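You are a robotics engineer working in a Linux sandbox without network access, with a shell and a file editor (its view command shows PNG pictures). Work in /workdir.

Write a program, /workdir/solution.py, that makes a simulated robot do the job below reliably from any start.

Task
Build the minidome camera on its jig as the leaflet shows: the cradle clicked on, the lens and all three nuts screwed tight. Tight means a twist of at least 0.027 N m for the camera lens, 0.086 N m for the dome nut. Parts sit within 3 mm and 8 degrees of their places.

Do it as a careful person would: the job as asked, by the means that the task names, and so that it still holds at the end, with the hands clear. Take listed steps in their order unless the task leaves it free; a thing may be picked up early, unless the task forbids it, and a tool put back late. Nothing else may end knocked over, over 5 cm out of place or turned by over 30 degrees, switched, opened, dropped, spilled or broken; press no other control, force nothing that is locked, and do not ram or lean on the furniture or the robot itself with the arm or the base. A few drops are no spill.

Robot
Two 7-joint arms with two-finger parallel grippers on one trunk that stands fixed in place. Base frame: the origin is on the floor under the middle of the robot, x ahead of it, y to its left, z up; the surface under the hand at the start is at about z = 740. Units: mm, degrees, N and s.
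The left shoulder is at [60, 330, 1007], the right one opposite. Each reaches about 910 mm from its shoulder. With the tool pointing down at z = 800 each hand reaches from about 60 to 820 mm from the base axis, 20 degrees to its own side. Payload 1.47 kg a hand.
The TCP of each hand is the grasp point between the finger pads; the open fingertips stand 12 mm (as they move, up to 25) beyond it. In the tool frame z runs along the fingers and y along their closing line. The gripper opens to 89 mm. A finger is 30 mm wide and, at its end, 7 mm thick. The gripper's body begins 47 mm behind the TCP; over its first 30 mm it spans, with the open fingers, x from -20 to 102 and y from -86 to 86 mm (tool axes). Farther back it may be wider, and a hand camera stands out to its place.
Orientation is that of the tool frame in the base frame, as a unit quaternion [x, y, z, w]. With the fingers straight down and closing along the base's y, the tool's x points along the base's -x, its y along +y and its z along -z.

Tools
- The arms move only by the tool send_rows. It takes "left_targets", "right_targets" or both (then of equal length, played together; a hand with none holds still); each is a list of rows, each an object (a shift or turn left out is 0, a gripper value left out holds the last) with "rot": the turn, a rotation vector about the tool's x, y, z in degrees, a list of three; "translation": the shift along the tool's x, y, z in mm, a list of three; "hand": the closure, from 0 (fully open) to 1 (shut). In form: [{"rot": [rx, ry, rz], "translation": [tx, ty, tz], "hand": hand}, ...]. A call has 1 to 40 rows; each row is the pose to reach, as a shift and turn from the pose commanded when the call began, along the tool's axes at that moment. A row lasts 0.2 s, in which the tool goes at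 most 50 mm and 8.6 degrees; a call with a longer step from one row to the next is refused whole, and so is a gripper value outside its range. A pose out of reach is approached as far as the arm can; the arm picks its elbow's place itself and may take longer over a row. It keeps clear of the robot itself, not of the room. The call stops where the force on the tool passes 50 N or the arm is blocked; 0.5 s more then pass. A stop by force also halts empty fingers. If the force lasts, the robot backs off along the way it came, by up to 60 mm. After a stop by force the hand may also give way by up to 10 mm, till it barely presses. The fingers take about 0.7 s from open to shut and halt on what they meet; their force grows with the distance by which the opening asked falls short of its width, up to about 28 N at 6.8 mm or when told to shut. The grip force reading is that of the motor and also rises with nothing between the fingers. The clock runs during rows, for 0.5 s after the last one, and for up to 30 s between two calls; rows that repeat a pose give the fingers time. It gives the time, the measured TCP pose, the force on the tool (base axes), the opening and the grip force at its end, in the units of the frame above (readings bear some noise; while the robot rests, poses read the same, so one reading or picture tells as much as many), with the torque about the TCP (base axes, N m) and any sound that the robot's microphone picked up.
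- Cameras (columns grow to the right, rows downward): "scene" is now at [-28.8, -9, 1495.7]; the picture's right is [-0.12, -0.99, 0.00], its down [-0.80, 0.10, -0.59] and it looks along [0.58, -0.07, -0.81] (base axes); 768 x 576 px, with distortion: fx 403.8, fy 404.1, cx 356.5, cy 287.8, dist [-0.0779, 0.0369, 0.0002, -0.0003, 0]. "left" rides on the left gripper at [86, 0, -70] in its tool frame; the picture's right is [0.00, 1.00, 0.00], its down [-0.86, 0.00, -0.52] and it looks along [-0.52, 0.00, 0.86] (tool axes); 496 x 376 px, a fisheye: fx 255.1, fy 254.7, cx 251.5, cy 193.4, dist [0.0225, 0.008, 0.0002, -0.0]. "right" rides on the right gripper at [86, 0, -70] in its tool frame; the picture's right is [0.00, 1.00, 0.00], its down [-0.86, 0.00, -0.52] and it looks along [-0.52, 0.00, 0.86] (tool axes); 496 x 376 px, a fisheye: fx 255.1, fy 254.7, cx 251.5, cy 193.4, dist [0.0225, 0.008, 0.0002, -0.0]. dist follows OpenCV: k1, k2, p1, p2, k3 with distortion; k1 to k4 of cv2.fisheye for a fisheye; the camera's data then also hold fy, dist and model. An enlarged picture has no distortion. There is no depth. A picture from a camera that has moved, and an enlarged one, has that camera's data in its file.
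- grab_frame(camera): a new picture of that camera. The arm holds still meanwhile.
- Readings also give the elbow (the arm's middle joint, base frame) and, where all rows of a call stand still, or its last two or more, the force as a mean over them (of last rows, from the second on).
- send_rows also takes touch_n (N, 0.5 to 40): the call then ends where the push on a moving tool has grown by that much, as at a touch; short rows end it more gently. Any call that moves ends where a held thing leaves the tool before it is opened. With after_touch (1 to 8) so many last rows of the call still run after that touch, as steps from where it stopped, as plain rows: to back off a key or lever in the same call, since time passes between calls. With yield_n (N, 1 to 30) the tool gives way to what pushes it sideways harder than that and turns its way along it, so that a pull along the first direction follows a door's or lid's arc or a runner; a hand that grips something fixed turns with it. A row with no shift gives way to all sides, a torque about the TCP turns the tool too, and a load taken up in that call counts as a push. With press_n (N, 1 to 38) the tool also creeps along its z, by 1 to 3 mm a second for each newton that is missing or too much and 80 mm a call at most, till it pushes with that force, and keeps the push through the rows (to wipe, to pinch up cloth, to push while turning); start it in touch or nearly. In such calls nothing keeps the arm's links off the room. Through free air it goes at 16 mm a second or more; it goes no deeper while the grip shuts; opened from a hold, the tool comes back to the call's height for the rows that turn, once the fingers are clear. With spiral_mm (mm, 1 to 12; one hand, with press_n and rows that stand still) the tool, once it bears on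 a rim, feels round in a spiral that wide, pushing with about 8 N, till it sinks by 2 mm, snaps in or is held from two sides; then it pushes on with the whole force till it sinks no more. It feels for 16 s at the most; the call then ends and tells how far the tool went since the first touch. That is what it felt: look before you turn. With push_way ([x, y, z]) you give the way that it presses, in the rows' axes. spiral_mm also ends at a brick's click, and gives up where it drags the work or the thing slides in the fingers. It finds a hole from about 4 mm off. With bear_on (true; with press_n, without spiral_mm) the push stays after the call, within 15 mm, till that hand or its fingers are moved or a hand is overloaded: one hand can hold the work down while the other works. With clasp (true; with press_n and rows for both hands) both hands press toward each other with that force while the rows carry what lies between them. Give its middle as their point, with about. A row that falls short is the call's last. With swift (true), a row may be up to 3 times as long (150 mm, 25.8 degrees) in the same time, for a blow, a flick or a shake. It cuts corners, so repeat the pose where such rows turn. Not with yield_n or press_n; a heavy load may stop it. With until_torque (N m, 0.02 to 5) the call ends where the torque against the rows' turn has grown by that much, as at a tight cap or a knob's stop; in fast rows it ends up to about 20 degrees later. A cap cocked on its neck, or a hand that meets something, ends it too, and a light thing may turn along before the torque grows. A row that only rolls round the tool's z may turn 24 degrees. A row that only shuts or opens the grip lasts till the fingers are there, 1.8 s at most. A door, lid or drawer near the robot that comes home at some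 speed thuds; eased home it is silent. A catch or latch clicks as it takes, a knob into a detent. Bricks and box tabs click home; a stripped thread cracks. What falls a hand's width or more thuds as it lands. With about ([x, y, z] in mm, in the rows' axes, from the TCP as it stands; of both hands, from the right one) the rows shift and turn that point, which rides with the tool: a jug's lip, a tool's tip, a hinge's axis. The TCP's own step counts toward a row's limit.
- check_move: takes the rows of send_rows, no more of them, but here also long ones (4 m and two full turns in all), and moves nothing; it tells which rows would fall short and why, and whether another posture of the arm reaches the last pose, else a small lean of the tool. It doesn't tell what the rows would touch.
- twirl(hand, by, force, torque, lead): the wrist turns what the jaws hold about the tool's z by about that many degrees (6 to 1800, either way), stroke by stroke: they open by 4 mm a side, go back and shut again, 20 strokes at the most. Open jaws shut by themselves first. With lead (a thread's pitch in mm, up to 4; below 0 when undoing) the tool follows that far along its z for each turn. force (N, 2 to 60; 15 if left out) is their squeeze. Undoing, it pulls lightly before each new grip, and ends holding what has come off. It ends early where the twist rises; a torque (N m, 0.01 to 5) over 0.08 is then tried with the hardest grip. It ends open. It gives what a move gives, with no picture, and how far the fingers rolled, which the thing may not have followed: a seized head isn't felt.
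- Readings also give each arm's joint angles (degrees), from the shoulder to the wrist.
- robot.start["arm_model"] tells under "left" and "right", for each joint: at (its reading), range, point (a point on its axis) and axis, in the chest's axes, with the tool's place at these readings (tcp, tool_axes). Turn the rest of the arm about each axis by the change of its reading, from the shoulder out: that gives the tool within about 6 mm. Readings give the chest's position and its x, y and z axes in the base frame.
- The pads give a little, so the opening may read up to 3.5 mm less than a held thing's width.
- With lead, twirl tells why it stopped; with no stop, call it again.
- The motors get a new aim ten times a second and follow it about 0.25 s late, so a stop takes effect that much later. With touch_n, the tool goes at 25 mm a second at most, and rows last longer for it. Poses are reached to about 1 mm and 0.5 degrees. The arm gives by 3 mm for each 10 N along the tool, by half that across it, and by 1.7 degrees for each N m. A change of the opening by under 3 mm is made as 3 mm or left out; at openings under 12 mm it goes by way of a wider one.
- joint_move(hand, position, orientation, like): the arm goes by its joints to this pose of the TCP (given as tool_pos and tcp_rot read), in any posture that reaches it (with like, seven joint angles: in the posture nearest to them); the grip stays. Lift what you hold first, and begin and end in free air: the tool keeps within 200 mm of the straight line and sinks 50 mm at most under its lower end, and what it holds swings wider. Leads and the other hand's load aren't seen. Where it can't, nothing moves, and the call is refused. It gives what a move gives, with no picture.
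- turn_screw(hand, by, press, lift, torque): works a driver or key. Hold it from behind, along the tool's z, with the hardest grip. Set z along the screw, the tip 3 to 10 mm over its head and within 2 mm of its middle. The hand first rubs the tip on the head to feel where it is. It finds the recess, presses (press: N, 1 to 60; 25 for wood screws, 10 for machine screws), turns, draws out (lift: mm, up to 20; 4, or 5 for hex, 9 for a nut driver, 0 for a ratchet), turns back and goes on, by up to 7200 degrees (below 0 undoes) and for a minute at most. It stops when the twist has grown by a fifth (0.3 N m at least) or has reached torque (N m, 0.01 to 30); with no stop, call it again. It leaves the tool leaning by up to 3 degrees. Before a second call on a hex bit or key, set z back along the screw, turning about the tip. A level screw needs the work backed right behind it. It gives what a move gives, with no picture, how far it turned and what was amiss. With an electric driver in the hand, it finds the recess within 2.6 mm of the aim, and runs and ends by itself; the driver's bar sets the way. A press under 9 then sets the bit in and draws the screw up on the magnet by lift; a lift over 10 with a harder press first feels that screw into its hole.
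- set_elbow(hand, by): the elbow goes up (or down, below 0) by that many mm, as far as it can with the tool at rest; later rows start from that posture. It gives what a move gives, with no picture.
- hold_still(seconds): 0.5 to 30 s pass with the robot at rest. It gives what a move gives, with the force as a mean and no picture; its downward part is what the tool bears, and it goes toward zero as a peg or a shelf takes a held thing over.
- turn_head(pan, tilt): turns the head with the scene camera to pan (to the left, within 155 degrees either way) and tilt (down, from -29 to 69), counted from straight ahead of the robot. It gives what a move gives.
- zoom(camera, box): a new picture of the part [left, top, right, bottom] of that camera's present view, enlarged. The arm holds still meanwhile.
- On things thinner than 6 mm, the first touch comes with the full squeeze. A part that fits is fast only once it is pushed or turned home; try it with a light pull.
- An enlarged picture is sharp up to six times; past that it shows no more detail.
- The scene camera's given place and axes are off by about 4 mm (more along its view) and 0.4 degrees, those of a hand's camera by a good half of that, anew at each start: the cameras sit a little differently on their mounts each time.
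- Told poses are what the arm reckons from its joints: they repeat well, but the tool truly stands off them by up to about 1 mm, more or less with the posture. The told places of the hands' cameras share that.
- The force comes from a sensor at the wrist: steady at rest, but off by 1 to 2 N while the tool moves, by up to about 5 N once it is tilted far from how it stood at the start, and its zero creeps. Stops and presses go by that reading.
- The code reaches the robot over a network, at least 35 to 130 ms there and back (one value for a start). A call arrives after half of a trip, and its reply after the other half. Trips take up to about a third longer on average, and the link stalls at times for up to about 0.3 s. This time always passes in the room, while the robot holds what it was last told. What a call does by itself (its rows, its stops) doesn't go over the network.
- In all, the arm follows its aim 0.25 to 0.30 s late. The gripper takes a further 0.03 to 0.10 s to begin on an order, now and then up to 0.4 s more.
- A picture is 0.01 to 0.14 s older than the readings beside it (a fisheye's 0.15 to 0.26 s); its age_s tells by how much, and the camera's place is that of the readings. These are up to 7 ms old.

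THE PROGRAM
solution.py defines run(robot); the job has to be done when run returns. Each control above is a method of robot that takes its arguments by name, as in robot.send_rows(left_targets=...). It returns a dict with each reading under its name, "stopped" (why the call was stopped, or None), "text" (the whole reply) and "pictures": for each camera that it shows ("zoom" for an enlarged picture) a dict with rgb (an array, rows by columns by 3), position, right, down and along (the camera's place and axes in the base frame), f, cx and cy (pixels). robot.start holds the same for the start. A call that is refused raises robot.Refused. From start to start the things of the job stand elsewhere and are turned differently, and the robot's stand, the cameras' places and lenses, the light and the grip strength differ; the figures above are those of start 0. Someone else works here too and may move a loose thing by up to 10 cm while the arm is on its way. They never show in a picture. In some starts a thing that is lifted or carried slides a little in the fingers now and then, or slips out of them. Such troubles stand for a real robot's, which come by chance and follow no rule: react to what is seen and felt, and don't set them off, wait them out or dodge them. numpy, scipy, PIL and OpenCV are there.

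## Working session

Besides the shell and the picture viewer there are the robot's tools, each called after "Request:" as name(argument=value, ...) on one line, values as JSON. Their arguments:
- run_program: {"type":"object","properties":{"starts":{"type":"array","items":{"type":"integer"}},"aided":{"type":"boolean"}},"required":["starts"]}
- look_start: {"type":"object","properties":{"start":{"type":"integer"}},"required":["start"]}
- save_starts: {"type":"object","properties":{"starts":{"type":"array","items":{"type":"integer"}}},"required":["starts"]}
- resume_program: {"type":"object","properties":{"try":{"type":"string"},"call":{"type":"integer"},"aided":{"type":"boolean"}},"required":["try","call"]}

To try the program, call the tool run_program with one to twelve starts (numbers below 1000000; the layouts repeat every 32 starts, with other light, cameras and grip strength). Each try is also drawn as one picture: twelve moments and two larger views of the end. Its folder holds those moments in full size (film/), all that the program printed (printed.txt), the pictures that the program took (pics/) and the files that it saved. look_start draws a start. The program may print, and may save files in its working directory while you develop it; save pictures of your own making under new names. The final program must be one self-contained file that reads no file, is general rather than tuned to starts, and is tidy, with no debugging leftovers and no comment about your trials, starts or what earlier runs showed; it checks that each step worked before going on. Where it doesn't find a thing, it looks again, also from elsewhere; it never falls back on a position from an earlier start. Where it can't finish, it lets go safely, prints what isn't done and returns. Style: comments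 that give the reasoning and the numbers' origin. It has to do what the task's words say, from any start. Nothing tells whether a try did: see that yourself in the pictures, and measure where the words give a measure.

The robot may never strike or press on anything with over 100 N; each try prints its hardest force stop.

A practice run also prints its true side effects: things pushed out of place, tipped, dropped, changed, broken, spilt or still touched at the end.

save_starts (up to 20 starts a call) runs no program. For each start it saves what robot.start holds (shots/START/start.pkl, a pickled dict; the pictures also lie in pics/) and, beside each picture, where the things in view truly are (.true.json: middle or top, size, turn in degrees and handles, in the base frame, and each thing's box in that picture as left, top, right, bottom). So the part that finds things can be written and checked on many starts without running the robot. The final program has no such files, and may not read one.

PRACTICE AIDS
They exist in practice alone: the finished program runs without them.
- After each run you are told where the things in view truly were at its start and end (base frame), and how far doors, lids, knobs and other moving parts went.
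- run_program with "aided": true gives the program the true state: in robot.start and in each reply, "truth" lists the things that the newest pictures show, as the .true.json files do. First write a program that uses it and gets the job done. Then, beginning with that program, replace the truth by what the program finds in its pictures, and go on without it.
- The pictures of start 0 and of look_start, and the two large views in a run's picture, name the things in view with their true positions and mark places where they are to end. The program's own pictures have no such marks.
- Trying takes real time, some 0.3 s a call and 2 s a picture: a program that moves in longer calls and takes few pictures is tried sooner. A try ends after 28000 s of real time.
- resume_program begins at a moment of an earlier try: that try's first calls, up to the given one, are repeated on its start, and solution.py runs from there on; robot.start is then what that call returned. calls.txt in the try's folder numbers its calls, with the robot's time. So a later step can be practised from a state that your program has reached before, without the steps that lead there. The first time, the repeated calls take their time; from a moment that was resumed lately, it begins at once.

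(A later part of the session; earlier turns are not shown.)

```bash
cd /workdir && cat src/45_survey.py src/30_parts.py dev/tap.py
```

```text
# ---------------------------------------------------------------- the bench from above

TABLE = 740.0
MAP_CORNER, MAP_SIZE = np.array([270.0, -660.0]), (740, 1200)      # all that the arms can reach, 1 mm a cell
# Colours as logarithms of (brightness, red over green, blue over green), each relative to the wood around,
# which takes out the light and the camera's cast.
COLOURS = {'wood': [(0.1, 0, 0), (-0.3, 0, 0), (-0.6, 0, 0), (0.25, -0.1, 0.02)],
           'pale': [(0.2, -0.15, 0.2), (-0.2, -0.14, 0.22)], 'slate': [(-0.7, -0.19, 0.35)],
           'black': [(-1.5, -0.1, 0.2), (-1.1, -0.08, 0.17)], 'blue': [(-0.7, -0.7, 0.95)],
           'green': [(-0.5, -0.9, -0.2)], 'red': [(-1.2, 0.65, 0.25), (-0.6, 0.5, 0.2)],
           'brass': [(-0.7, 0.2, -1.0)], 'brown': [(-0.5, 0.19, -0.06), (-1.1, 0.22, -0.05)]}
# What each part shows from above: the colours that join into its patch, and that patch's usual area in mm2.
PATCHES = {BASE: (('pale',), 6500), COVER: (('pale',), 4600), SEAL: (('blue',), 1400), BOARD: (('green',), 1100),
           INFRARED: (('red',), 1100), NUT: (('brass',), 340), CRADLE: (('slate', 'black'), 1200),
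           BLOCK: (('pale', 'slate', 'black', 'blue'), 600), HOOD: (('slate', 'black'), 580),
           LENS: (('slate', 'black', 'blue'), 330)}
BLACK_BITS = {BASE: BASE.filling[:, 0] < -42, BOARD: BOARD.filling[:, 2] > 2}      # the gland; the plug and the chips
LEVEL = [3, 3, 0, 0, 0, 3]       # spread for fitting a thing that stands level at a known height


def disc(radius):
    return cv2.getStructuringElement(cv2.MORPH_ELLIPSE, (2 * radius + 1,) * 2)


def log_colour(rgb):
    red, green, blue = np.log(rgb + 4).transpose(2, 0, 1)
    return np.dstack([green, red - green, blue - green])


def classify(colour):
    """The name of the nearest colour, for each pixel."""
    weight = np.float32([0.3, 1, 0.8])       # brightness varies most, with the slope of a face and with shade
    misses = [np.min([(((colour - np.float32(one)) * weight) ** 2).sum(axis=2) for one in some], axis=0)
              for some in COLOURS.values()]
    return np.array(list(COLOURS))[np.argmin(misses, axis=0)]


def stencil_of(view, tint, kind, alike):
    """The view in shades: 1 where it has a part's colours, but under a half at the points alike, of other things.

    tint is that of wood in this camera, and the view's brighter areas are about as bright as wood. Pale parts have no
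    colour to rely on, and the board has none while it glares.
    """
    colour = log_colour(view.smooth)
    classes = classify(colour - np.r_[np.percentile(colour[..., 0], 75), tint])
    mask = np.isin(classes, PATCHES[kind][0])
    if kind in (BASE, BLOCK, COVER) or kind is BOARD and mask.mean() < 0.01:
        return None
    if kind is NUT:      # where brass glares, its colour is washed out
        mask |= view.smooth[..., 0] > 245
    weight = np.ones(mask.shape, np.float32)
    for point, pixel in zip(alike, view.project(alike).astype(int)):
        cv2.circle(weight, tuple(pixel), int(3 * view.scale(point)), 0.45, -1)
    mask = cv2.morphologyEx(np.float32(mask), cv2.MORPH_CLOSE, disc(2)) * weight
    if kind is CRADLE:      # its flat faces look pale where they catch the light
        mask = np.maximum(mask, np.float32(0.45) * (classes == 'pale'))
    stencil = copy.copy(view)
    stencil.smooth, stencil.grain = cv2.GaussianBlur(np.dstack([mask] * 3), (0, 0), 2), 0.01
    return stencil


def blots(stencil, kind, near):
    """Patches of a stencil that are about a part's size, each as a point level with near, the nearest first."""
    per_mm = stencil.scale(near)
    mask = cv2.morphologyEx(np.uint8(stencil.smooth[..., 0] > 0.5), cv2.MORPH_OPEN, disc(int(per_mm)))
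    _, _, stats, middles = cv2.connectedComponentsWithStats(mask)
    sizes = stats[1:, cv2.CC_STAT_AREA] / per_mm ** 2 / PATCHES[kind][1]
    rays = np.c_[(middles[1:] - stencil.centre) / stencil.focus, np.ones(len(sizes))] @ stencil.pose[:3, :3].T
    points = stencil.eye + rays * (near[2] - stencil.eye[2]) / rays[:, 2:]
    return sorted(points[(sizes > 0.2) & (sizes < 2.5)], key=lambda point: norm(point - near))


class Survey:
    """Pictures laid side by side on the bench top (rows along x, columns along y) and sorted by colour."""

    def __init__(self, views):
        self.views = views
        cells = np.indices(MAP_SIZE).reshape(2, -1).T + MAP_CORNER
        points = np.c_[cells, np.full(len(cells), TABLE + 6)]
        self.rgb, inset = np.zeros((*MAP_SIZE, 3), np.float32), np.zeros(MAP_SIZE)
        for view in views:
            pixels = view.project(points).reshape(*MAP_SIZE, 2)
            within = np.minimum(pixels, view.size - 1 - pixels).min(axis=2)
            self.rgb[within > inset] = view.sample(pixels)[within > inset]
            inset = np.maximum(inset, within)
        self.rgb[inset == 0] = np.median(self.rgb[inset > 0], axis=0)
        colour = log_colour(self.rgb)
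        # Wood is what most of the bench shows: first take it from the whole, then from 6 cm around each cell.
        self.classes = classify(colour - np.median(colour[inset > 0], axis=0))
        wood = self.mask('wood').astype(np.float32)[..., None] + 1e-3
        near = ndimage.gaussian_filter(np.dstack([colour * wood, wood])[::10, ::10], (6, 6, 0))
        self.classes = classify(colour - cv2.resize(near[..., :3] / near[..., 3:], MAP_SIZE[::-1]))

    def mask(self, *names):
        return np.isin(self.classes, names).astype(np.uint8)

    def patches(self, names, area):
        """Middles of the patches of these colours with about that area; fringes under 3 mm wide are dropped."""
        mask = cv2.morphologyEx(self.mask(*names), cv2.MORPH_OPEN, disc(1))
        _, _, stats, middles = cv2.connectedComponentsWithStats(cv2.morphologyEx(mask, cv2.MORPH_CLOSE, disc(2)))
        return [middle[::-1] + MAP_CORNER for middle, size in zip(middles[1:], stats[1:, cv2.CC_STAT_AREA])
                if 0.45 < size / area < 1.9]

    def view_of(self, point):
        return max(self.views, key=lambda view: np.minimum(view.project(point), view.size - view.project(point)).min())

    def jig(self):
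        """The jig's pose and how well it fits; its pegs tell which way it faces."""
        found = [(None, 0.0)]
        for middle in self.patches(('brown',), 24000):
            place = np.r_[middle, TABLE + JIG_HEIGHT]
            poses = [upright(place, yaw) for yaw in range(0, 360, 5)]
            found.append(locate(self.view_of(place), JIG, poses, 30, LEVEL, keep=4))
        return max(found, key=lambda one: one[1])

    def wall(self, jig):
        """The y at which the bench meets the side wall: the sharpest step from dark to light right of the jig."""
        profile = np.log(np.median(self.rgb[:500, :int(jig[1, 3] - MAP_CORNER[1]) - 150, 1], axis=0) + 4)
        step = profile[6:] - profile[:-6]
        return MAP_CORNER[1] + (np.argmax(step) + 3 if step.max() > 0.1 else 0)

    def cover(self, solids, pose):
        """The cells that a shape hides, with 6 mm to spare."""
        eye, points = self.view_of(pose[:3, 3]).eye, carry(pose, outline(solids))
        cells = (eye + (points - eye) * (TABLE + 6 - eye[2]) / (points[:, 2:] - eye[2]))[:, :2] - MAP_CORNER
        mask = np.zeros(MAP_SIZE, np.uint8)
        cv2.fillConvexPoly(mask, cv2.convexHull(cells[:, ::-1].astype(np.int32)), 1)
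        return cv2.dilate(mask, disc(6)) > 0

    def clutter(self, known):
        """Cells with something on them that is not wood and not known; lone specks are dropped."""
        return cv2.morphologyEx((1 - self.mask('wood')) * ~known, cv2.MORPH_OPEN, disc(1)) > 0

    def sightings(self, kind, taken, jig):
        """Poses that a kind of part could have outside the taken cells, each with how well it fits, the best first."""
        found = []
        for middle in self.patches(*PATCHES[kind]):
            if taken[cell(middle)]:
                continue
            view = self.view_of(np.r_[middle, TABLE])
            on_jig = inside_any(JIG[:1], carry(inverse(jig), [[*middle, TABLE + 6]]))[0]
            foot = TABLE + (JIG_HEIGHT if on_jig else RACK_HEIGHT if kind is SEAL else 0)
            # A patch's middle is the middle of the part's body, seen at a slant.
            place = slid(view, shift(*middle), [*middle, TABLE + 6], foot + min(kind.height / 2, 10) - TABLE - 6)
            poses = [upright([*place[:2, 3], foot], yaw) for yaw in np.arange(0, kind.period or 1, 7.5)]
            found.append(locate(view, kind.solids, poses, 4 + kind.radius / 3, LEVEL))
        return sorted(found, key=lambda one: -one[1])


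def cell(place):
    """The map's row and column under a place."""
    return tuple(np.clip(place[:2] - MAP_CORNER, 0, np.array(MAP_SIZE) - 1).astype(int))


def wider_than(mask, width, gaps):
    """The parts of a mask that are at least this wide, once its gaps of up to twice that size are closed."""
    closed = ndimage.distance_transform_edt(ndimage.distance_transform_edt(~mask) <= gaps) > gaps
    core = ndimage.distance_transform_edt(ndimage.binary_fill_holes(closed)) > width / 2
    return ndimage.distance_transform_edt(~core) <= width / 2 + 2 if core.any() else core


# ---------------------------------------------------------------- the parts, as measured (mm)
# A part's origin is the middle of its underside. Assembled, its x axis points away from the gland.

THIRDS = (0, 120, 240)
PINS = ((15, 15), (-6, -15))
STUD_CIRCLE, STUD_TOP = 54.0, 31.5


def radial(radius, angle):
    return turn(z=angle) @ shift(radius)


def tube(inner, outer, bottom, top, at=None):
    return Solid([(inner, bottom), (outer, bottom), (outer, top), (inner, top)], at)


def spot(radius, height, at=None):
    """A flat round mark."""
    return rod(radius, height - 0.02, height, at)


def peg(radius, bottom, top, tip, taper, at):
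    return Solid([(0, bottom), (radius, bottom), (radius, top - taper), (tip, top), (0, top)], at)


class Kind:
    """One sort of part: its shape, how the fingers take it, and where it sits above the jig's top.

    period is the turn after which it looks the same (0 if it is round). width is what the fingers close on, with
    their tips at the height tip, aside and across from its middle; ways are the hand's turns that fit its sides.
    seat is the height of its underside when it is home. Above that, it first meets what takes it at guide, is let
    go at drop where the fingers can go no lower, and rests at proud until it is clicked or screwed home.
    """

    def __init__(self, name, solids, period, width, tip, seat, guide, ways=range(0, 360, 15), aside=0.0,
                 across=(0.0,), drop=0.0, proud=0.0, thread=None, bulk=None, below=None):
        self.name, self.solids, self.period, self.seat, self.guide = name, solids, period, seat, guide
        self.width, self.tip, self.ways, self.aside, self.across = width, tip, ways, aside, across
        self.drop, self.proud, self.thread, self.bulk = drop, proud, thread, bulk or solids
        self.below, self.points = below or width, outline(self.bulk)
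        self.height, self.radius = self.points[:, 2].max(), np.hypot(*self.points[:, :2].T).max()
        grid = np.mgrid[-self.radius:self.radius:2, -self.radius:self.radius:2, 0.9:self.height:2].reshape(3, -1).T
        self.filling = grid[inside_any(solids, grid)]

    def showing(self, angle):
        """What shows of a turn about the part's own axis."""
        return wrapped(angle, self.period) if self.period else 0.0

    def span(self, hold):
        """What the fingers close on from a pose in the part's frame; they may take it end to end, or from below."""
        return self.height if abs(hold[2, 1]) > 0.7 else self.below if hold[2, 2] > 0 else self.width


# free: degrees that a part can be turned blindly, a little short of its stop. torque: the twist to reach, in N m.
# stiffness: how fast the twist may grow, in N m a degree. swings: how far the hand may turn each way, the best first.
Thread = namedtuple('Thread', 'free torque stiffness swings')
SIDES = (0, 90, 180, 270)

# The jig's origin is the middle of its four screws, on its top.
PEGS = [(x, side * y) for side in (1, -1) for x, y in ((49.65, 13.6), (21.65, 41.6), (-16.55, 51.9), (-40.15, 38.3))]
JIG = [box(153.8, 158.4, -12, 0),
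       *[rod(2.85, 0, 0.6, shift(x, y)) for x in (-67.6, 67.6) for y in (-70, 70)],
       *[peg(4, 0, 10, 2.25, 2.9, shift(*at)) for at in PEGS]]
JIG_HEIGHT = RACK_HEIGHT = 12.0       # the rack is what the sealing ring waits on
NEST = shift(-2.35)

# The base is taken across its 84 mm drum, 4.3 mm off the middle: there the fingers pass between lugs and pegs.
BASE = Kind('dome base', [
    Solid([(0, 0), (42, 0), (42, 12), (34.55, 12), (34.55, 15.5), (31.9, 15.5), (31.9, 5), (0, 5)]),
    *[rod(9, 0, 11.9, radial(STUD_CIRCLE - 5, angle), core=(5, 0)) for angle in THIRDS],
    *[peg(2.5, 11.9, STUD_TOP, 1.4, 1.9, radial(STUD_CIRCLE, angle)) for angle in THIRDS],
    *[Solid([(0, 5), (3.85, 5), (3.85, 12), (2, 12), (2, 16.9), (0.9, 19.1), (0, 19.1)], shift(*at)) for at in PINS],
    *[rod(2.9, 5, 12, shift(*at)) for at in ((15, -15), (-15, 15), (-16, -15))],
    peg(5.5, 0, 17.3, 3, 4.8, shift(-41.5, 0, 6.3) @ turn(y=-90))],
    period=360, width=84, tip=6.5, seat=0, guide=10, ways=(0, 180), aside=4.3, drop=1.0)
# The sealing ring squashes at 1 N and is pinched by its wall, 37 mm off its middle.
SEAL = Kind('sealing ring', [tube(36, 41, 0, 4)],
            period=0, width=7.5, tip=0.4, seat=12, guide=3.5, across=(37, -37), drop=2.5)
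# The board is too thin for its edges and is taken by its plug.
BOARD = Kind('camera board', [
    box(42, 42, 0, 2), box(14, 14, 2, 12, chamfer=1.3), box(4.5, 18, 2, 7, shift(-18.5, 3)),
    box(12, 5, 2, 3, shift(-1.9, 17.7)), box(5, 12, 2, 3, shift(17.8, 0)), box(8, 5, 2, 3, shift(8.2, -17.7)),
    *[spot(2.8, 2.3, shift(*at)) for at in PINS]],
    period=360, width=14, tip=5.8, seat=12, guide=7.1, ways=(0, 180), aside=1.5, drop=2.0, below=42)
CRADLE = Kind('sensor cradle', [
    box(24, 24, 0, 10),
    Solid([(0, 10), (14.8, 10), (14.8, 19), (13.57, 19), (12.36, 17.8), (12.36, 12.2), (0, 12.2)], square=True)],
    period=90, width=29.6, tip=7.5, seat=14, guide=10, ways=SIDES, proud=1.3)
BLOCK = Kind('sensor block', [
    box(24, 24, 0, 14.9), box(5, 5, 14.9, 15.2),
    Solid([(6.23, 14.9), (8.48, 14.9), (8.48, 19.9), (7.04, 19.9), (6.23, 19.05)])],
    period=90, width=24, tip=7.8, seat=26.2, guide=6.8, ways=SIDES)
# The lens has three turns to go, onto a hard stop. Tight is 0.027 N m; the wrist's sensor alone scatters by that much.
LENS = Kind('camera lens', [Solid([(0, 0), (5.2, 0), (5.9, 0.7), (5.9, 3.8), (8, 3.8), (8, 16.4), (7.3, 17.7),
                                   (5.8, 17.7), (0, 17.7)])],
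            period=0, width=16, tip=5.5, seat=42.3, guide=3.8, proud=1.8, thread=Thread(950, 0.09, 0.02, (60, 37, 25)))
INFRARED = Kind('infrared ring', [
    tube(9.1, 19.95, 0, 7.95), *[spot(2.1, 8.5, radial(16.27, angle)) for angle in range(0, 360, 30)]],
    period=30, width=39.9, tip=1.5, seat=41.1, guide=19)
# The hood is soft. Squeezed by 0.3 to 2 mm it is held and still fits over the lens.
HOOD = Kind('lens hood', [Solid([(8.63, 0), (12.47, 0), (12.47, 10.9), (9.45, 10.9), (8.63, 10.1)])],
            period=0, width=24.9, tip=2.0, seat=49.1, guide=11, drop=2.5)
# The clear dome gives no edges to rely on, but it is in the way, and it is what the fingers take.
COVER = Kind('dome cover', [
    Solid([(32.3, 0), (42, 0), (42, 6), (26.8, 12), (26.7, 12), (26.7, 6)]),
    *[tube(2.93, 9, 0, 5.9, radial(STUD_CIRCLE, angle)) for angle in THIRDS],
    *[box(9, 16, 0, 5.9, radial(45, angle)) for angle in THIRDS]],
    period=120, width=58.8, tip=13.5, seat=16, guide=15.5,
    bulk=[*[rod(*step) for step in ((42, 0, 7), (37, 7, 9), (33, 9, 11), (29.4, 11, 37), (27, 37, 46), (21, 46, 55.5))],
          *[rod(9, 0, 5.9, radial(STUD_CIRCLE - 5, angle), core=(5, 0)) for angle in THIRDS]])
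# A nut has almost six turns to go and then squeezes the seal. Tight is 0.086 N m; the fingers slip at 0.15 to 0.2.
NUT = Kind('dome nut', [Solid([(3.52, 0), (6, 0), (6, 3.9), (8.5, 3.9), (8.5, 14), (2.82, 14), (2.82, 0.8)])],
           period=0, width=17, tip=6.5, seat=21.9, guide=9.6, proud=4.5, thread=Thread(2000, 0.14, 0.003, (50, 37, 25)))

ORDER = (BASE, SEAL, BOARD, CRADLE, BLOCK, LENS, INFRARED, HOOD, COVER, NUT, NUT, NUT)      # the leaflet's steps
SITS_ON = {SEAL: BASE, BOARD: BASE, CRADLE: BOARD, BLOCK: CRADLE, LENS: BLOCK, INFRARED: LENS, HOOD: LENS,
           COVER: BASE, NUT: BASE}
# The yaws and leans in which the odd-shaped parts come to rest when they topple.
TOPPLED = {COVER: ((53, 60, 67), (116,)), BOARD: (SIDES, (90, 148))}
CLOSED = BASE.solids + moved(COVER.solids, shift(z=COVER.seat))      # the base with the cover on it


def fingers(opening):
    """The two fingertips in the tool frame: a 2 mm pad on a slightly larger plate."""
    solids = []
    for side in (1, -1):
        at = shift(0, side * opening / 2, tip_depth(opening)) @ turn(x=-90 * side)
        solids += [rod(3.4, 0, 2.05, shift(z=-21.1) @ at, core=(11.4, 15.6)),
                   rod(4.3, 2.05, 7.05, shift(z=-20.7) @ at, core=(11.65, 15.7))]
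    return solids


def knuckles(opening):
    """What else of the gripper can hide things from the hand camera."""
    tip, half = tip_depth(opening), opening / 2
    return [box(56, 104, -90, -47),
            *[box(20, 6.5, tip - 50, tip - 9, shift(0, side * (half + 10.4))) for side in (1, -1)],
            *[box(24, 34, tip - 70, tip - 39, shift(0, side * (half + 17))) for side in (1, -1)]]


# ---- development taps (not part of the final program)
import pickle, time, traceback, os, io
import builtins, re
_log = open('log.txt', 'w')
def print(*a):
    builtins.print(*a, file=_log, flush=True); line = ' '.join(map(str, a))
    if re.match('Trouble|CRASH|END|Not done|The camera|Stopped|   DROP', line) and not re.search('left the tool|on purpose' if 'DROP' in globals() else 'XXX', line): builtins.print(line.replace('; the commanded pose is now the measured one', '')[:900 if 'CRASH' in line else 110])
np.set_printoptions(precision=2, suppress=True, linewidth=200)
class Tap:
    def __init__(self, robot, first=0):
        self.real, self.start, self.Refused, self.n, self.last, self.truth, self.t = robot, robot.start, robot.Refused, first, None, None, 0
    def __getattr__(self, name):
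        def call(**k):
            if time.time() - T0 > LIMIT: raise Enough
            o = getattr(self.real, name)(**k); self.n += 1; self.t = o.get('t', self.t)
            if name in ('zoom', 'grab_frame'):
                self.truth = o.get('truth'); return o
            h = k.get('hand') or ('left' if 'left_targets' in k else 'right')
            rows = k.get(h + '_targets'); extra = {a: b for a, b in k.items() if not a.endswith('targets') and a not in ('hand', 'position', 'orientation', 'like')}
            what = '%d rows%s' % (len(rows), ' hand %.2f' % rows[-1]['hand'] if 'hand' in rows[-1] else '') if rows else name
            dq = ' dq %.0f' % np.abs(np.array(o[h + '_joint angles']) - k['like']).max() if 'like' in k else ''
            print('  %3d %5.0fs %s %s %s%s -> %s F%s Tz%.3f w%.1f/%.0f %s' % (self.n, o['t'], h[0], what, extra or '', dq, o[h + '_tool_pos'], o[h + '_force'], o[h + '_ft_torque'][2], o[h + '_width'], o[h + '_finger_force'], (o['stopped'] or '').replace('the force on the tool changed by as much as was asked; the commanded pose now lies on the row\'s line, as far along as the tool got', 'TOUCH')[:150]), *['%s=%s' % (a, b) for a, b in o.items() if a.replace(h + '_', '') not in KNOWN and not a.startswith(('left_', 'right_', 'left j', 'right j', 'stopped'))])
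            self.last = o
            return o
        return call
KNOWN = 'stopped,text,t,tool_pos,tcp_rot,force,ft_torque,width,finger_force,joint angles,elbow,chest position,chest axes,head pan, tilt,pictures,truth'.split(',') + ['head pan, tilt']
NAMES = {id(k.solids): k.name.split()[-1] if k is not INFRARED else 'ir' for k in ORDER}; NAMES[id(JIG)] = 'jig'; NAMES[id(CLOSED)] = 'closed'
NOSCREW, LIMIT = False, 3000
SHOTS, TAP, KEEP, STOP, T0, _depth, _seen = {}, [], False, 99, time.time(), [0], []
def _record(view, solids, before, pose, blockers, **more):
    name = NAMES.get(id(solids), 'hood'); n = TAP[0].n
    im = SHOTS.setdefault(n, np.ascontiguousarray((255 * (view.rgb[::-1, ::-1, ::-1] / 255.) ** .7).astype(np.uint8)))
    for old in [k for k in SHOTS if k < n]: del SHOTS[old]
    t = Trace(view, solids, pose, blockers, 7); t.match(pose, 1.5)
    for p, w, o in zip(t.pixels, t.weight, t.offset):
        cv2.circle(im, tuple(np.round((view.size - 1 - p) * 16).astype(int)), 16, (0, 255, 0) if w > 0 and abs(o) < 1.2 else (0, 0, 255), -1, cv2.LINE_AA, 4)
    cv2.putText(im, str(n), (4, 24), 0, .8, (255, 0, 255), 2); cv2.imwrite('o%03d.jpg' % n, im)
    if KEEP: pickle.dump(dict(rgb=view.rgb, pose=view.pose, focus=view.focus, centre=view.centre, name=name, at=pose, before=before, blockers=[(s.profile, s.at, s.core, s.square) for s in blockers], **more), open('v%03d_%s.pkl' % (n, name), 'wb'))
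_sight, _locate, _fit = sight, locate, fit
def sight(view, solids, pose, distance, blockers, *a, **k):
    _depth[0] += 1; out = _sight(view, solids, pose, distance, blockers, *a, **k); _depth[0] -= 1
    if _depth[0]: _seen.append(('L', out[1], out[2], solids)); return out
    _record(view, solids, pose, out[1], blockers)
    print('      sight %d %s %s moved %s rise %.2f sup %.2f' % (TAP[0].n, NAMES.get(id(solids)), out[0][:3, 3], gap(pose, out[0])[[0, 1, 5]], out[1][2, 3] - pose[2, 3], out[2])); return out
def locate(view, solids, *a, **k):
    _depth[0] += 1; out = _locate(view, solids, *a, **k); _depth[0] -= 1
    if not _depth[0] and view.silhouettes: print('      calibrate %.2f %s' % (out[1], gap(inverse(CAMERA_MOUNT), out[0])))
    return out
def fit(view, solids, pose, spread, *a, **k):
    out = _fit(view, solids, pose, spread, *a, **k)
    if _depth[0] == 1: _seen.append(('F', *out))
    return out
_hunt = Hunt.best
def best(*a):
    _depth[0] += 1; out = _hunt(*a); _depth[0] -= 1
    if out[0] is not None: _seen.append(('S', *out))
    return out
Hunt.best = best
_blots = blots
def blots(stencil, kind, near):
    out = _blots(stencil, kind, near); print('      blots %d' % TAP[0].n, np.round(out).tolist())
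    cv2.imwrite('b%03d.jpg' % TAP[0].n, np.hstack([stencil.rgb[::-1, ::-1, ::-1], np.uint8(stencil.smooth * 250)[::-1, ::-1]])); return out
_observe = Thing.observe
def observe(self, view, distance, blockers, rests=(), stencil=None):
    before, state, c0 = self.pose.copy(), dict(sure=self.sure, level=self.level, bias=self.bias, held=self.held, rests=rests, distance=distance), time.process_time(); _seen.clear()
    _depth[0] += 1; ok = _observe(self, view, distance, blockers, rests, stencil); _depth[0] -= 1
    _depth[0] += 2; _record(view, max(_seen, key=lambda s: s[2] if s[0] == 'L' else -1)[3], before, slid(view, self.pose, self.middle(), self.bias) if ok else max(_seen, key=lambda s: s[2])[1], blockers, **state); _depth[0] -= 2
    print('      see %d %s %s %s%s %s moved %s | %s | %.1fs' % (TAP[0].n, NAMES[id(self.kind.solids)], 'held' if self.held is not None else 'loose' if len(rests) else 'set', 'ok' if ok else 'MISSING', '' if self.level else ' ASKEW %.1f' % lean_of(self.pose), self.pose[:3, 3], gap(before, self.pose)[[0, 1, 2, 5]],
          ' '.join('%s %.2f z%+.1f' % (w, s, p[2, 3] - before[2, 3]) + (' l%.1f' % lean_of(inverse(before) @ p) if w != 'L' else '') for w, p, s, *_ in _seen), time.process_time() - c0))
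    return ok
Thing.observe = observe
KINDS = {k.name: k for k in ORDER}
class _P(pickle.Pickler):
    def persistent_id(self, o): return o.name if isinstance(o, Kind) else None
class _U(pickle.Unpickler):
    def persistent_load(self, name): return KINDS[name]
def save_state(job, name):
    b = job.bench; d = dict(n=TAP[0].n, jig=b.jig, wall=b.wall, loose=[vars(t) for t in b.loose], built=[vars(t) for t in b.built], corr=job.correction, pan=job.pan, arms=[(a.mount, a.level, a.parked, a.tint) for a in job.arms])
    if name.startswith('0'): d.update(settled=b.settled, fixtures=[(h, m.astype(np.float16)) for h, m in b.fixtures], start={k: v for k, v in TAP[0].start.items() if k != 'truth'})
    _P(open('state_%s.pkl' % name, 'wb')).dump(d)
def read_state(folder, name):
    import glob
    d = _U(open(glob.glob('/workdir/runs/%s/state_0*.pkl' % folder.split('+')[0])[0], 'rb')).load(); d.update(_U(open('/workdir/runs/%s/state_%s.pkl' % (folder.split('+')[-1], name), 'rb')).load())
    return d
def fill_state(job, d):
    def thing(v): t = Thing(v['kind'], v['pose']); vars(t).update(v); return t
    b = job.bench; b.jig, b.wall, b.fixtures, b.survey = d['jig'], d['wall'], [(h, m.astype(float)) for h, m in d['fixtures']], True
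    b.settled = d.get('settled'); b.loose, b.built, job.correction, job.pan, job.stale = [thing(v) for v in d['loose']], [thing(v) for v in d['built']], d['corr'], d['pan'], True
    for a, m in zip(job.arms, d['arms']): a.mount, a.level, a.parked, a.tint = (*m, np.array([.18, -.35]))[:4]
def load_state(robot, folder, name):
    d = read_state(folder, name); tap = Tap(robot, d['n']); now = robot.start; tap.start = d['start']; TAP[:] = [tap]; job = Job(tap); fill_state(job, d)
    o = now if 'right_tool_pos' in now else tap.hold_still(seconds=0.5)
    for a in job.arms: a.note(o); a.aim = a.tool.copy()
    return job
class Enough(Exception): pass
_persist = Job.persist
def persist(self, step, *details):
    b = self.bench
    if step.__name__ == 'mount':
        if len(b.built) >= STOP: save_state(self, '%d_stop' % len(b.built)); raise Enough
        save_state(self, '%d_%s' % (len(b.built), NAMES[id(details[0].solids)]))
    print('==', step.__name__, *[NAMES[id(getattr(d, 'kind', d).solids)] if isinstance(d, (Thing, Kind)) else getattr(d, 'side', d) for d in details], 'after call', TAP[0].n, 't %.0f real %.0f' % (TAP[0].t, time.time() - T0))
    if step.__name__ == 'screw' and details[0].kind is NUT and NOSCREW: return
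    out = _persist(self, step, *details)
    if step.__name__ == 'feel_bench': print('   level %.2f' % details[0].level)
    return out
Job.persist = persist
_stock = Bench.take_stock
def take_stock(self, views):
    _stock(self, views); print('   stock', ' '.join('%s%s(%.0f,%.0f)' % (NAMES[id(t.kind.solids)], '' if t.sure else '?', *t.pose[:2, 3]) for t in self.loose), 'MISSING' * (len(self.loose) + len(self.built) < 12), 'wall %.0f' % self.wall)
    im = (self.survey.rgb * .8).astype(np.uint8)
    for (h, m), c in zip(self.fixtures, ((0, 255, 0), (255, 255, 0), (255, 0, 0))): im[(m == 0) ^ ndimage.binary_erosion(m == 0, iterations=2)] = c
    cv2.imwrite('map%03d.jpg' % TAP[0].n, im[::-1, ::-1, ::-1])
Bench.take_stock = take_stock
_lower = Job.lower
def lower(self, arm, goal, height):
    h = _lower(self, arm, goal, height); print('      lowered to %.1f' % h); return h
Job.lower = lower
_twist = Strokes.twist
def twist(self):
    t = _twist(self); print('        twist %.3f at %.0f' % (t, self.angle)); return t
Strokes.twist = twist
_best_plan, _best_stance = best_plan, best_stance
def best_plan(arm, space, thing, *a, **k):
    t0 = time.process_time(); p = _best_plan(arm, space, thing, *a, **k)
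    if p: print('   plan', arm.side, 'tilt %.0f' % lean_of(p.hold @ DOWN), '%.1fs' % (time.process_time() - t0), 'yaw', round(yaw_of(thing.pose @ p.hold @ DOWN)), '->', round(yaw_of(p.goal @ p.hold @ DOWN)), 'goal', p.goal[:3, 3], p.joints.round(), 'lenient' * bool(p.lenience))
    return p
def best_stance(arm, space, pose, *a, **k):
    p = _best_stance(arm, space, pose, *a, **k)
    if p: print('   stance', arm.side, 'tilt %.0f' % lean_of(p.hold @ DOWN), 'swing', p.swing, 'yaw', round(yaw_of(pose @ p.hold @ DOWN)), p.joints.round())
    return p
_run = run
def run(robot):
    global T0
    T0 = time.time(); TAP.append(Tap(robot))
    try: _run(TAP[0])
    except Enough: pass
    except Exception: print('CRASH', traceback.format_exc()[-900:])
    print('END t %.0f real %.0f' % (TAP[0].t, time.time() - T0))
```

```bash
cd /workdir && cat src/70_plan.py src/60_drive.py
```

```text
# ---------------------------------------------------------------- keeping clear

LINK_MARGIN, HAND_MARGIN, FINGER_MARGIN = 15.0, 8.0, 2.0       # mm; the link balls are true to about 5 mm
VIA_SCATTER = np.array([1, 1, 1, 0.7, 0.2, 0.5, 0])      # it is the shoulder and the elbow that dodge


def placed(balls, pose):
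    return np.c_[carry(pose, balls[:, :3]), balls[:, 3]]


class Space:
    """What a moving arm has to keep clear of: the side wall, the bench top, fixtures and shapes.

    Fixtures come as (height, map of the distance to their footprint). lenience is taken off all margins.
    barred lists poses of the tool that the fingers could not get to, whatever the model says.
    """

    def __init__(self, wall, solids, fixtures=(), lenience=0.0, barred=()):
        self.wall, self.fixtures, self.lenience, self.barred = wall, fixtures, lenience, barred
        self.back = np.array([solid.back for solid in solids])
        self.rounding = np.array([0.0 if solid.square else solid.profile[:, 0].max() for solid in solids])
        self.low, self.high = np.array([solid.low for solid in solids]), np.array([solid.high for solid in solids])

    def room(self, balls, table=True):
        """The free distance round each ball."""
        local = np.einsum('nij,mj->mni', self.back[:, :3, :3], balls[:, :3]) + self.back[:, :3, 3]
        beside = np.maximum(np.abs(local[..., :2]) - self.high[:, :2] + self.rounding[:, None], 0)
        beside = np.maximum(np.hypot(beside[..., 0], beside[..., 1]) - self.rounding, 0)
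        beyond = np.maximum(np.maximum(self.low[:, 2] - local[..., 2], local[..., 2] - self.high[:, 2]), 0)
        free = [np.hypot(beside, beyond).min(axis=1), balls[:, 1] - self.wall]
        if table:
            free.append(balls[:, 2] - TABLE)
        cells = balls[:, :2] - MAP_CORNER
        mapped = np.clip(cells, 0, np.array(MAP_SIZE) - 1).astype(int)
        for height, distance in self.fixtures:
            beside = distance[mapped[:, 0], mapped[:, 1]] + np.maximum(-cells[:, 0], 0)
            free.append(np.hypot(beside, np.maximum(balls[:, 2] - TABLE - height, 0)))
        return np.min(free, axis=0) - balls[:, 3] + self.lenience

    def body_slack(self, chain, joints):
        """How much nearer the links and the gripper's body could come to anything."""
        links, hand = chain.link_balls(joints), placed(HAND_BALLS, chain.pose(joints))
        room = self.room(np.vstack([links, hand]))
        return min(room[:len(links)].min() - LINK_MARGIN, room[len(links):].min() - HAND_MARGIN)

    def finger_slack(self, tool, opening):
        """The same for the fingers at a part, where they may come right down to the bench."""
        balls = placed(finger_balls(opening), tool)
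        if (balls[:, 2] - balls[:, 3]).min() < TABLE - 0.5 - self.lenience:
            return -1.0
        for pose in self.barred:
            if norm(gap(pose, tool)[:3]) < 6 and abs(pose[:3, 1] @ tool[:3, 1]) > 0.95:
                return -1.0
        return self.room(balls, table=False).min() - FINGER_MARGIN

    def slack(self, chain, joints, opening):
        """The same for the whole arm in free travel, where the fingers too keep well away."""
        fingertips = self.room(placed(finger_balls(opening), chain.pose(joints))).min() - LINK_MARGIN
        return min(self.body_slack(chain, joints), fingertips)

    def postures(self, chain, tool, opening):
        """The best few postures at a pose in free air: roomy ones, with the elbow little swung."""
        free = [joints for joints in chain.postures(tool) if self.slack(chain, joints, opening) >= 0]
        return sorted(free, key=lambda joints: abs(joints[2]) / 3 - min(self.body_slack(chain, joints), 25))[:4]

    def allows(self, chain, joints, poses):
        """Whether rows can lead the arm from this posture through the poses."""
        for pose in [*between(chain.pose(joints), poses[0]), *poses[1:]]:
            joints = chain.solve(joints, pose)
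            if not chain.sound(joints) or self.body_slack(chain, joints) < 0:
                return False
        return True

    def route(self, chain, start, end, opening):
        """Postures to pass on a joint move from start to end: none if the straight way is free, else one or two.

        An arm that is already too near something may stay that near, but not come nearer.
        """
        floor = min(0.0, self.slack(chain, start, opening), self.slack(chain, end, opening)) - 0.3

        def free(first, second):
            count = int(np.abs((second - first) / [3, 3, 3, 3, 6, 6, 10]).max()) + 3
            return all(self.slack(chain, first + (second - first) * share, opening) > floor
                       for share in np.r_[0.02, np.arange(1, count) / count])

        if free(start, end):
            return [end]
        chance, firsts, lasts = np.random.default_rng(0), [], []
        for scatter in np.linspace(8, 35, 300):
            via = start + (end - start) * chance.uniform(0.1, 0.9) + scatter * chance.normal(size=7) * VIA_SCATTER
            if chain.sound(via) and self.slack(chain, via, opening) > 8:
                first, last = free(start, via), free(via, end)
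                if first and last:
                    return [via, end]
                firsts, lasts = firsts + [via] * first, lasts + [via] * last
        return next(([*vias, end] for vias in itertools.product(firsts, lasts) if free(*vias)), None)


# ---------------------------------------------------------------- ways to take, carry and turn a part

SPARE = 7.0          # mm that each open finger stands off a part it is to take
AJAR = 6.0           # mm that the fingers open between two strokes at a thread
BACK_OFF = 100.0     # from this far back along the fingers the camera has its first look
HOVER = 14.0         # mm between a held part and what takes it, for the camera to see both
FIRST_TURN = 25.0    # degrees that a threaded part is started by, before the hand lets go of it

Plan = namedtuple('Plan', 'arm joints hold goal hover lenience')
Stance = namedtuple('Stance', 'arm joints hold swing')


def gape(kind, hold):
    return min(kind.span(hold) + 2 * SPARE, FULLY_OPEN)


def grips(kind, hold):
    """The openings by which the fingers close; coming at full speed, they would flick a light part away."""
    width = kind.span(hold)
    return (width + 3.1, width - 1.1) if kind is HOOD else (width + 2, width - 2, 0)


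def pinch(width, tip, way, tilt, across=0.0):
    """The tool's pose with the fingertips at the height tip. A tilt is about the closing line, so the pads stay flat.

    The pad's lower corner has a radius of 4.3 mm and lies 11.7 mm off the middle; the more the hand tilts,
    the more that corner does the holding.
    """
    corner = 11.7 * np.clip(tilt / 25, -1, 1)
    height = tip + 4.3 + (11.7 - abs(corner)) * abs(np.sin(np.radians(tilt)))
    return upright((0, 0, height), way) @ DOWN @ turn(y=tilt) @ shift(corner, across, 4.3 - tip_depth(width))


def grasps(kind, tilt):
    """The tool's poses, in the part's frame, in which the fingers can hold it."""
    return [shift(kind.aside) @ pinch(kind.width, kind.tip, way, tilt, across)
            for way in kind.ways for across in kind.across]


def pinches(kind, tip, ways, tilt):
    """Poses good enough to get a part out of a tight spot: where the hand leans little, an end of the pads will do."""
    return [shift(*polar(end, way)) @ pinch(kind.width, tip, way, tilt)
            for end in ((0, 8, -8) if abs(tilt) < 10 else (0,)) for way in ways]


def makeshifts(kind, tilt):
    """Such poses for an upright part, a little higher up than its proper ones."""
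    if kind in (BASE, SEAL):
        return []
    return pinches(kind, kind.tip + 1.7, SIDES if kind is BOARD else kind.ways, tilt)


def footings(thing):
    """Level frames under the middle of a toppled part, with x toward its top, or along a side if it is upside down."""
    kind, pose = thing.kind, thing.pose
    foot = [*thing.middle()[:2], carry(pose, kind.points)[:, 2].min()]
    if lean_of(pose) < 165:
        return [upright(foot, bearing((0, 0), pose[:2, 2]))]
    return [upright(foot, yaw_of(pose @ DOWN) + way) for way in kind.ways]


def righting(thing):
    """The tool's pose over a footing from which it can roll a toppled part upright.

    The hand leans 15 degrees toward the part's top and later swings to 55 the other way, where its body is 1 cm off
    the bench; the part falls the last 20 degrees by itself. For either corner of the pads to clear the bench in its
    turn, they take it only 3 mm deep and 5 mm off their middle, and no lower than 8 mm.
    """
    height = max(thing.middle()[2] - carry(thing.pose, thing.kind.points)[:, 2].min(), 8)
    return shift(z=height) @ turn(y=15) @ turn(z=180) @ DOWN @ shift(5, 0, 3 - tip_depth(thing.kind.below))


def carrying(space, thing, hold, end):
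    """Poses of a held part on its way to end: straight up, across as low as is safe, and straight down.

    Carried low, a part that slips has little way to fall; at 25 mm it still clears any small part on the bench.
    """
    kind = thing.kind
    rim = [(*polar(kind.radius - 6, angle), 6, 6) for angle in range(0, 360, 30)]
    hand = placed(np.vstack([finger_balls(kind.span(hold)), HAND_BALLS]), hold)
    balls = np.vstack([(0, 0, 6, 6), (0, 0, kind.height - 2, 6), rim, hand])

    def at(pose, height):
        return raised(pose, height - pose[2, 3])

    def safe(pose):
        return next((height for height in TABLE + np.arange(25, 125, 8)
                     if space.room(placed(balls, at(pose, height))).min() > 12), TABLE + 125)

    stations = [thing.pose, *between(thing.pose, end, mm=36)]
    legs = [max(safe(pose) for pose in [first, *between(first, second, mm=12)])
            for first, second in zip(stations, stations[1:])]
    heights = np.maximum([thing.pose[2, 3] + 20, *legs], [*legs, end[2, 3]])
    way = between(thing.pose, at(thing.pose, heights[0]), mm=25)
    for station, height in zip(stations[1:], heights[1:]):
        way += between(way[-1], at(station, height), mm=48, degrees=8.3)
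    return way + between(way[-1], end, mm=25)


def errand(space, thing, hold, goal, hover):
    """The tool's poses from where it takes a part to where it lets go of it."""
    way = [thing.pose, *carrying(space, thing, hold, raised(goal, hover)), goal]
    if thing.kind.thread:
        way.append(goal @ turn(z=-FIRST_TURN))
    return [pose @ hold for pose in way]


def best_plan(arm, space, thing, holds, goals, hover, whim, suits=lambda tool: True):
    """Tries holds, the roomiest first, with the goals that need the least turning. Returns a Plan or None.

    Of equally roomy holds, it prefers those that bring the wrist's last joint near the angle whim.
    """
    chain, ranked = arm.chain, []
    for hold in holds:
        tool = thing.pose @ hold
        slack = space.finger_slack(tool, gape(thing.kind, hold))
        if slack >= 0 and chain.may_reach(tool):
            ranked.append((abs(chain.roll(tool) - whim) / 60 - min(slack, 8), len(ranked), hold))
    for _, _, hold in sorted(ranked):
        near = [goal for goal in goals if suits(goal @ hold) and chain.may_reach(goal @ hold)]
        near.sort(key=lambda goal: abs(chain.roll(goal @ hold) - chain.roll(thing.pose @ hold))
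                  + abs(chain.roll(goal @ hold) - whim) + norm(goal[:3, 3] - thing.pose[:3, 3]))
        postures = space.postures(chain, thing.pose @ hold @ shift(z=-BACK_OFF), FULLY_OPEN) if near else []
        for goal in near[:9] if postures else []:
            way = errand(space, thing, hold, goal, hover)
            for joints in postures:
                if space.allows(chain, joints, way):
                    return Plan(arm, joints, hold, goal, hover, space.lenience)
    return None


def best_stance(arm, space, pose, holds, opening, swing, whim):
    """A posture above a built-in part, from which the hand can come down on it and turn by swing either way."""
    chain = arm.chain
    for hold in sorted(holds, key=lambda hold: abs(chain.roll(pose @ hold) - whim)):
        way = [pose @ turn(z=swing * share) @ hold for share in (0, 0.33, 0.67, 1, 0.5, 0, -0.33, -0.67, -1)]
        if chain.may_reach(way[0]) and all(space.finger_slack(tool, opening) >= 0 for tool in way):
            for height in (70, 45):
                for joints in space.postures(chain, raised(way[0], height), opening):
                    if space.allows(chain, joints, way):
                        return Stance(arm, joints, hold, swing)
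    return None


# ---------------------------------------------------------------- driving an arm

FULLY_OPEN = 88.8
# The hand camera as it is meant to sit: at (86, 0, -70), pitched by 31.2 degrees toward the fingers.
CAMERA_MOUNT = shift(86, 0, -70) @ turn(y=-31.17) @ turn(z=90)
DOWN = turn(y=180)
TOUCHED = 'as was asked'       # words of the stop that tells of a touch; any other stop is trouble


class Trouble(Exception):
    """Something went wrong that a new look and a new try may mend."""


def closure(opening):
    return {'hand': float(np.clip(1 - opening / FULLY_OPEN, 0, 1))}


def between(start, end, mm=45.0, degrees=8.0):
    """Poses along the straight way; by default a little under the 50 mm and 8.6 degrees that a row may take."""
    step = gap(start, end)
    count = int(max(norm(step[:3]) / mm, norm(step[3:]) / degrees)) + 1
    return [nudged(start, step * k / count) for k in range(1, count + 1)]


class Arm:
    """One arm with its gripper and camera, and its latest readings."""

    def __init__(self, robot, side):
        self.robot, self.side = robot, side
        chest = shift(*robot.start['chest position'])
        chest[:3, :3] = np.array(robot.start['chest axes']).T
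        self.chain = Chain(robot.start['arm_model'][side], chest)
        self.lens = View(robot.start['pictures'][side])
        self.mount = CAMERA_MOUNT
        self.tint = None       # of bare wood, as its camera sees it
        self.level = 0.0       # how much higher the tool truly is than the arm reckons
        self.parked = False
        self.load = None       # the thing in its fingers
        self.note(robot.start)
        self.aim = self.tool.copy()

    def note(self, reply):
        self.tool = raised(shift(*reply[self.side + '_tool_pos']), self.level)
        self.tool[:3, :3] = Rotation.from_quat(reply[self.side + '_tcp_rot']).as_matrix()
        self.joints = np.array(reply[self.side + '_joint angles'])
        self.force = np.array(reply[self.side + '_force'])
        self.torque = np.array(reply[self.side + '_ft_torque'])
        self.opening = reply[self.side + '_width']
        self.heard = reply.get('heard') or ''
        return reply['stopped']

    def follow(self, poses, opening=None, rest=0, **options):
        """Plays poses as rows, then rests for some rows more. Returns whether it ended at a touch."""
        return self.play([(pose, opening) for pose in [*poses, *[poses[-1]] * rest]], **options)

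    def play(self, steps, **options):
        """Plays pairs of pose and opening (None: as it is) as rows.

        Rows count from the pose last commanded, which is kept as aim. The arm lands within some tenths of a
        millimetre of it, differently each time, so correcting by the readings would only add to the scatter.
        The robot takes rows to a tenth of a millimetre and degree; unrounded, aim would drift away from it.
        """
        while steps:
            rows = []
            for pose, opening in steps[:40]:
                step = inverse(self.aim) @ pose
                if norm(rotvec(step)) > 170:      # near a half turn a rotation vector flips over
                    break
                rows.append({'translation': step[:3, 3].round(1).tolist(), 'rot': rotvec(step).round(1).tolist(),
                             **({} if opening is None else closure(opening))})
            stopped = self.note(self.robot.send_rows(**{self.side + '_targets': rows}, **options))
            last, steps = self.aim @ shift(*rows[-1]['translation']) @ turn(*rows[-1]['rot']), steps[len(rows):]
            touched = TOUCHED in (stopped or '')
            if touched:     # then the aim stays on its line, as far along as the tool got
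                last = min(between(self.aim, last, mm=0.2), key=lambda pose: norm(gap(pose, self.tool)[:3]))
            elif stopped or 'press_n' in options:
                last = self.tool
            self.settle(last)
            if touched:
                return True
            if stopped:
                raise Trouble(stopped)
        return False

    def settle(self, aim):
        """Takes note of the new aim, unless the arm has stayed short of it by more than its load explains."""
        self.aim = aim if norm(gap(aim, self.tool)) < 4 + 1.5 * norm(self.force) else self.tool.copy()

    def go(self, pose, opening=None, rest=1, mm=45.0, **options):
        return self.follow(between(self.aim, pose, mm), opening, rest, **options)

    def grip(self, *openings):
        self.play([(self.aim, opening) for opening in openings])

    def holds(self):
        """Whether the load is still between the fingers, whose pads give by up to 3.5 mm."""
        return self.load is not None and -3.5 < self.opening - self.load.kind.span(inverse(self.load.held)) < 1.5

    def feel(self, pose, force=4.0, mm=1.5):
        """Goes on slowly to the pose or until the way is barred; a mere graze or a quirk of the sensor isn't that."""
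        for _ in range(5):
            before = self.tool
            if not self.go(pose, mm=mm, touch_n=force) or norm(gap(before, self.tool)[:3]) < 0.7:
                break

    def posture(self, pose):
        """The plainest posture at a pose."""
        for joints in self.chain.postures(pose):
            return joints
        raise Trouble(f'the {self.side} arm does not reach {pose[:3, 3].round()}')

    def jump(self, joints):
        pose = self.chain.pose(joints)
        stopped = self.note(self.robot.joint_move(
            hand=self.side, position=pose[:3, 3].tolist(), like=joints.tolist(),
            orientation=Rotation.from_matrix(pose[:3, :3]).as_quat().tolist()))
        self.settle(raised(pose, self.level))
        if stopped:
            raise Trouble(stopped)

    def look(self, point, radius):
        """An enlarged picture of a ball. The camera's told place is rounded, so it is reckoned from the tool."""
        window = self.lens.window(point, radius, self.tool @ self.mount)
        view = View(self.robot.zoom(camera=self.side, box=window)['pictures']['zoom'])
        self.tool[:3, :3] = view.pose[:3, :3] @ self.mount[:3, :3].T
        view.pose = self.tool @ self.mount
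        return view

    def calibrate(self):
        """Finds where the camera truly sits (some mm off its place) from how it sees the open fingers."""
        self.grip(FULLY_OPEN)
        view = self.look(carry(self.tool, [0, 0, -3]), 62)
        self.tint = np.median(log_colour(view.smooth), axis=(0, 1))[1:]
        view.pose, view.silhouettes, view.grain = np.eye(4), True, 3 * view.grain
        tool = inverse(CAMERA_MOUNT)
        tool, support = locate(view, fingers(FULLY_OPEN), [shift(z=z) @ tool for z in np.arange(-12, 13, 1.5)], 11,
                               [2, 2, 2, 0, 0, 1], moved(knuckles(FULLY_OPEN), tool), keep=6)
        if support > 0.6:
            self.mount = inverse(tool)
        return support > 0.6

    def hand_solids(self):
        return moved(fingers(self.opening) + knuckles(self.opening), self.tool)
```

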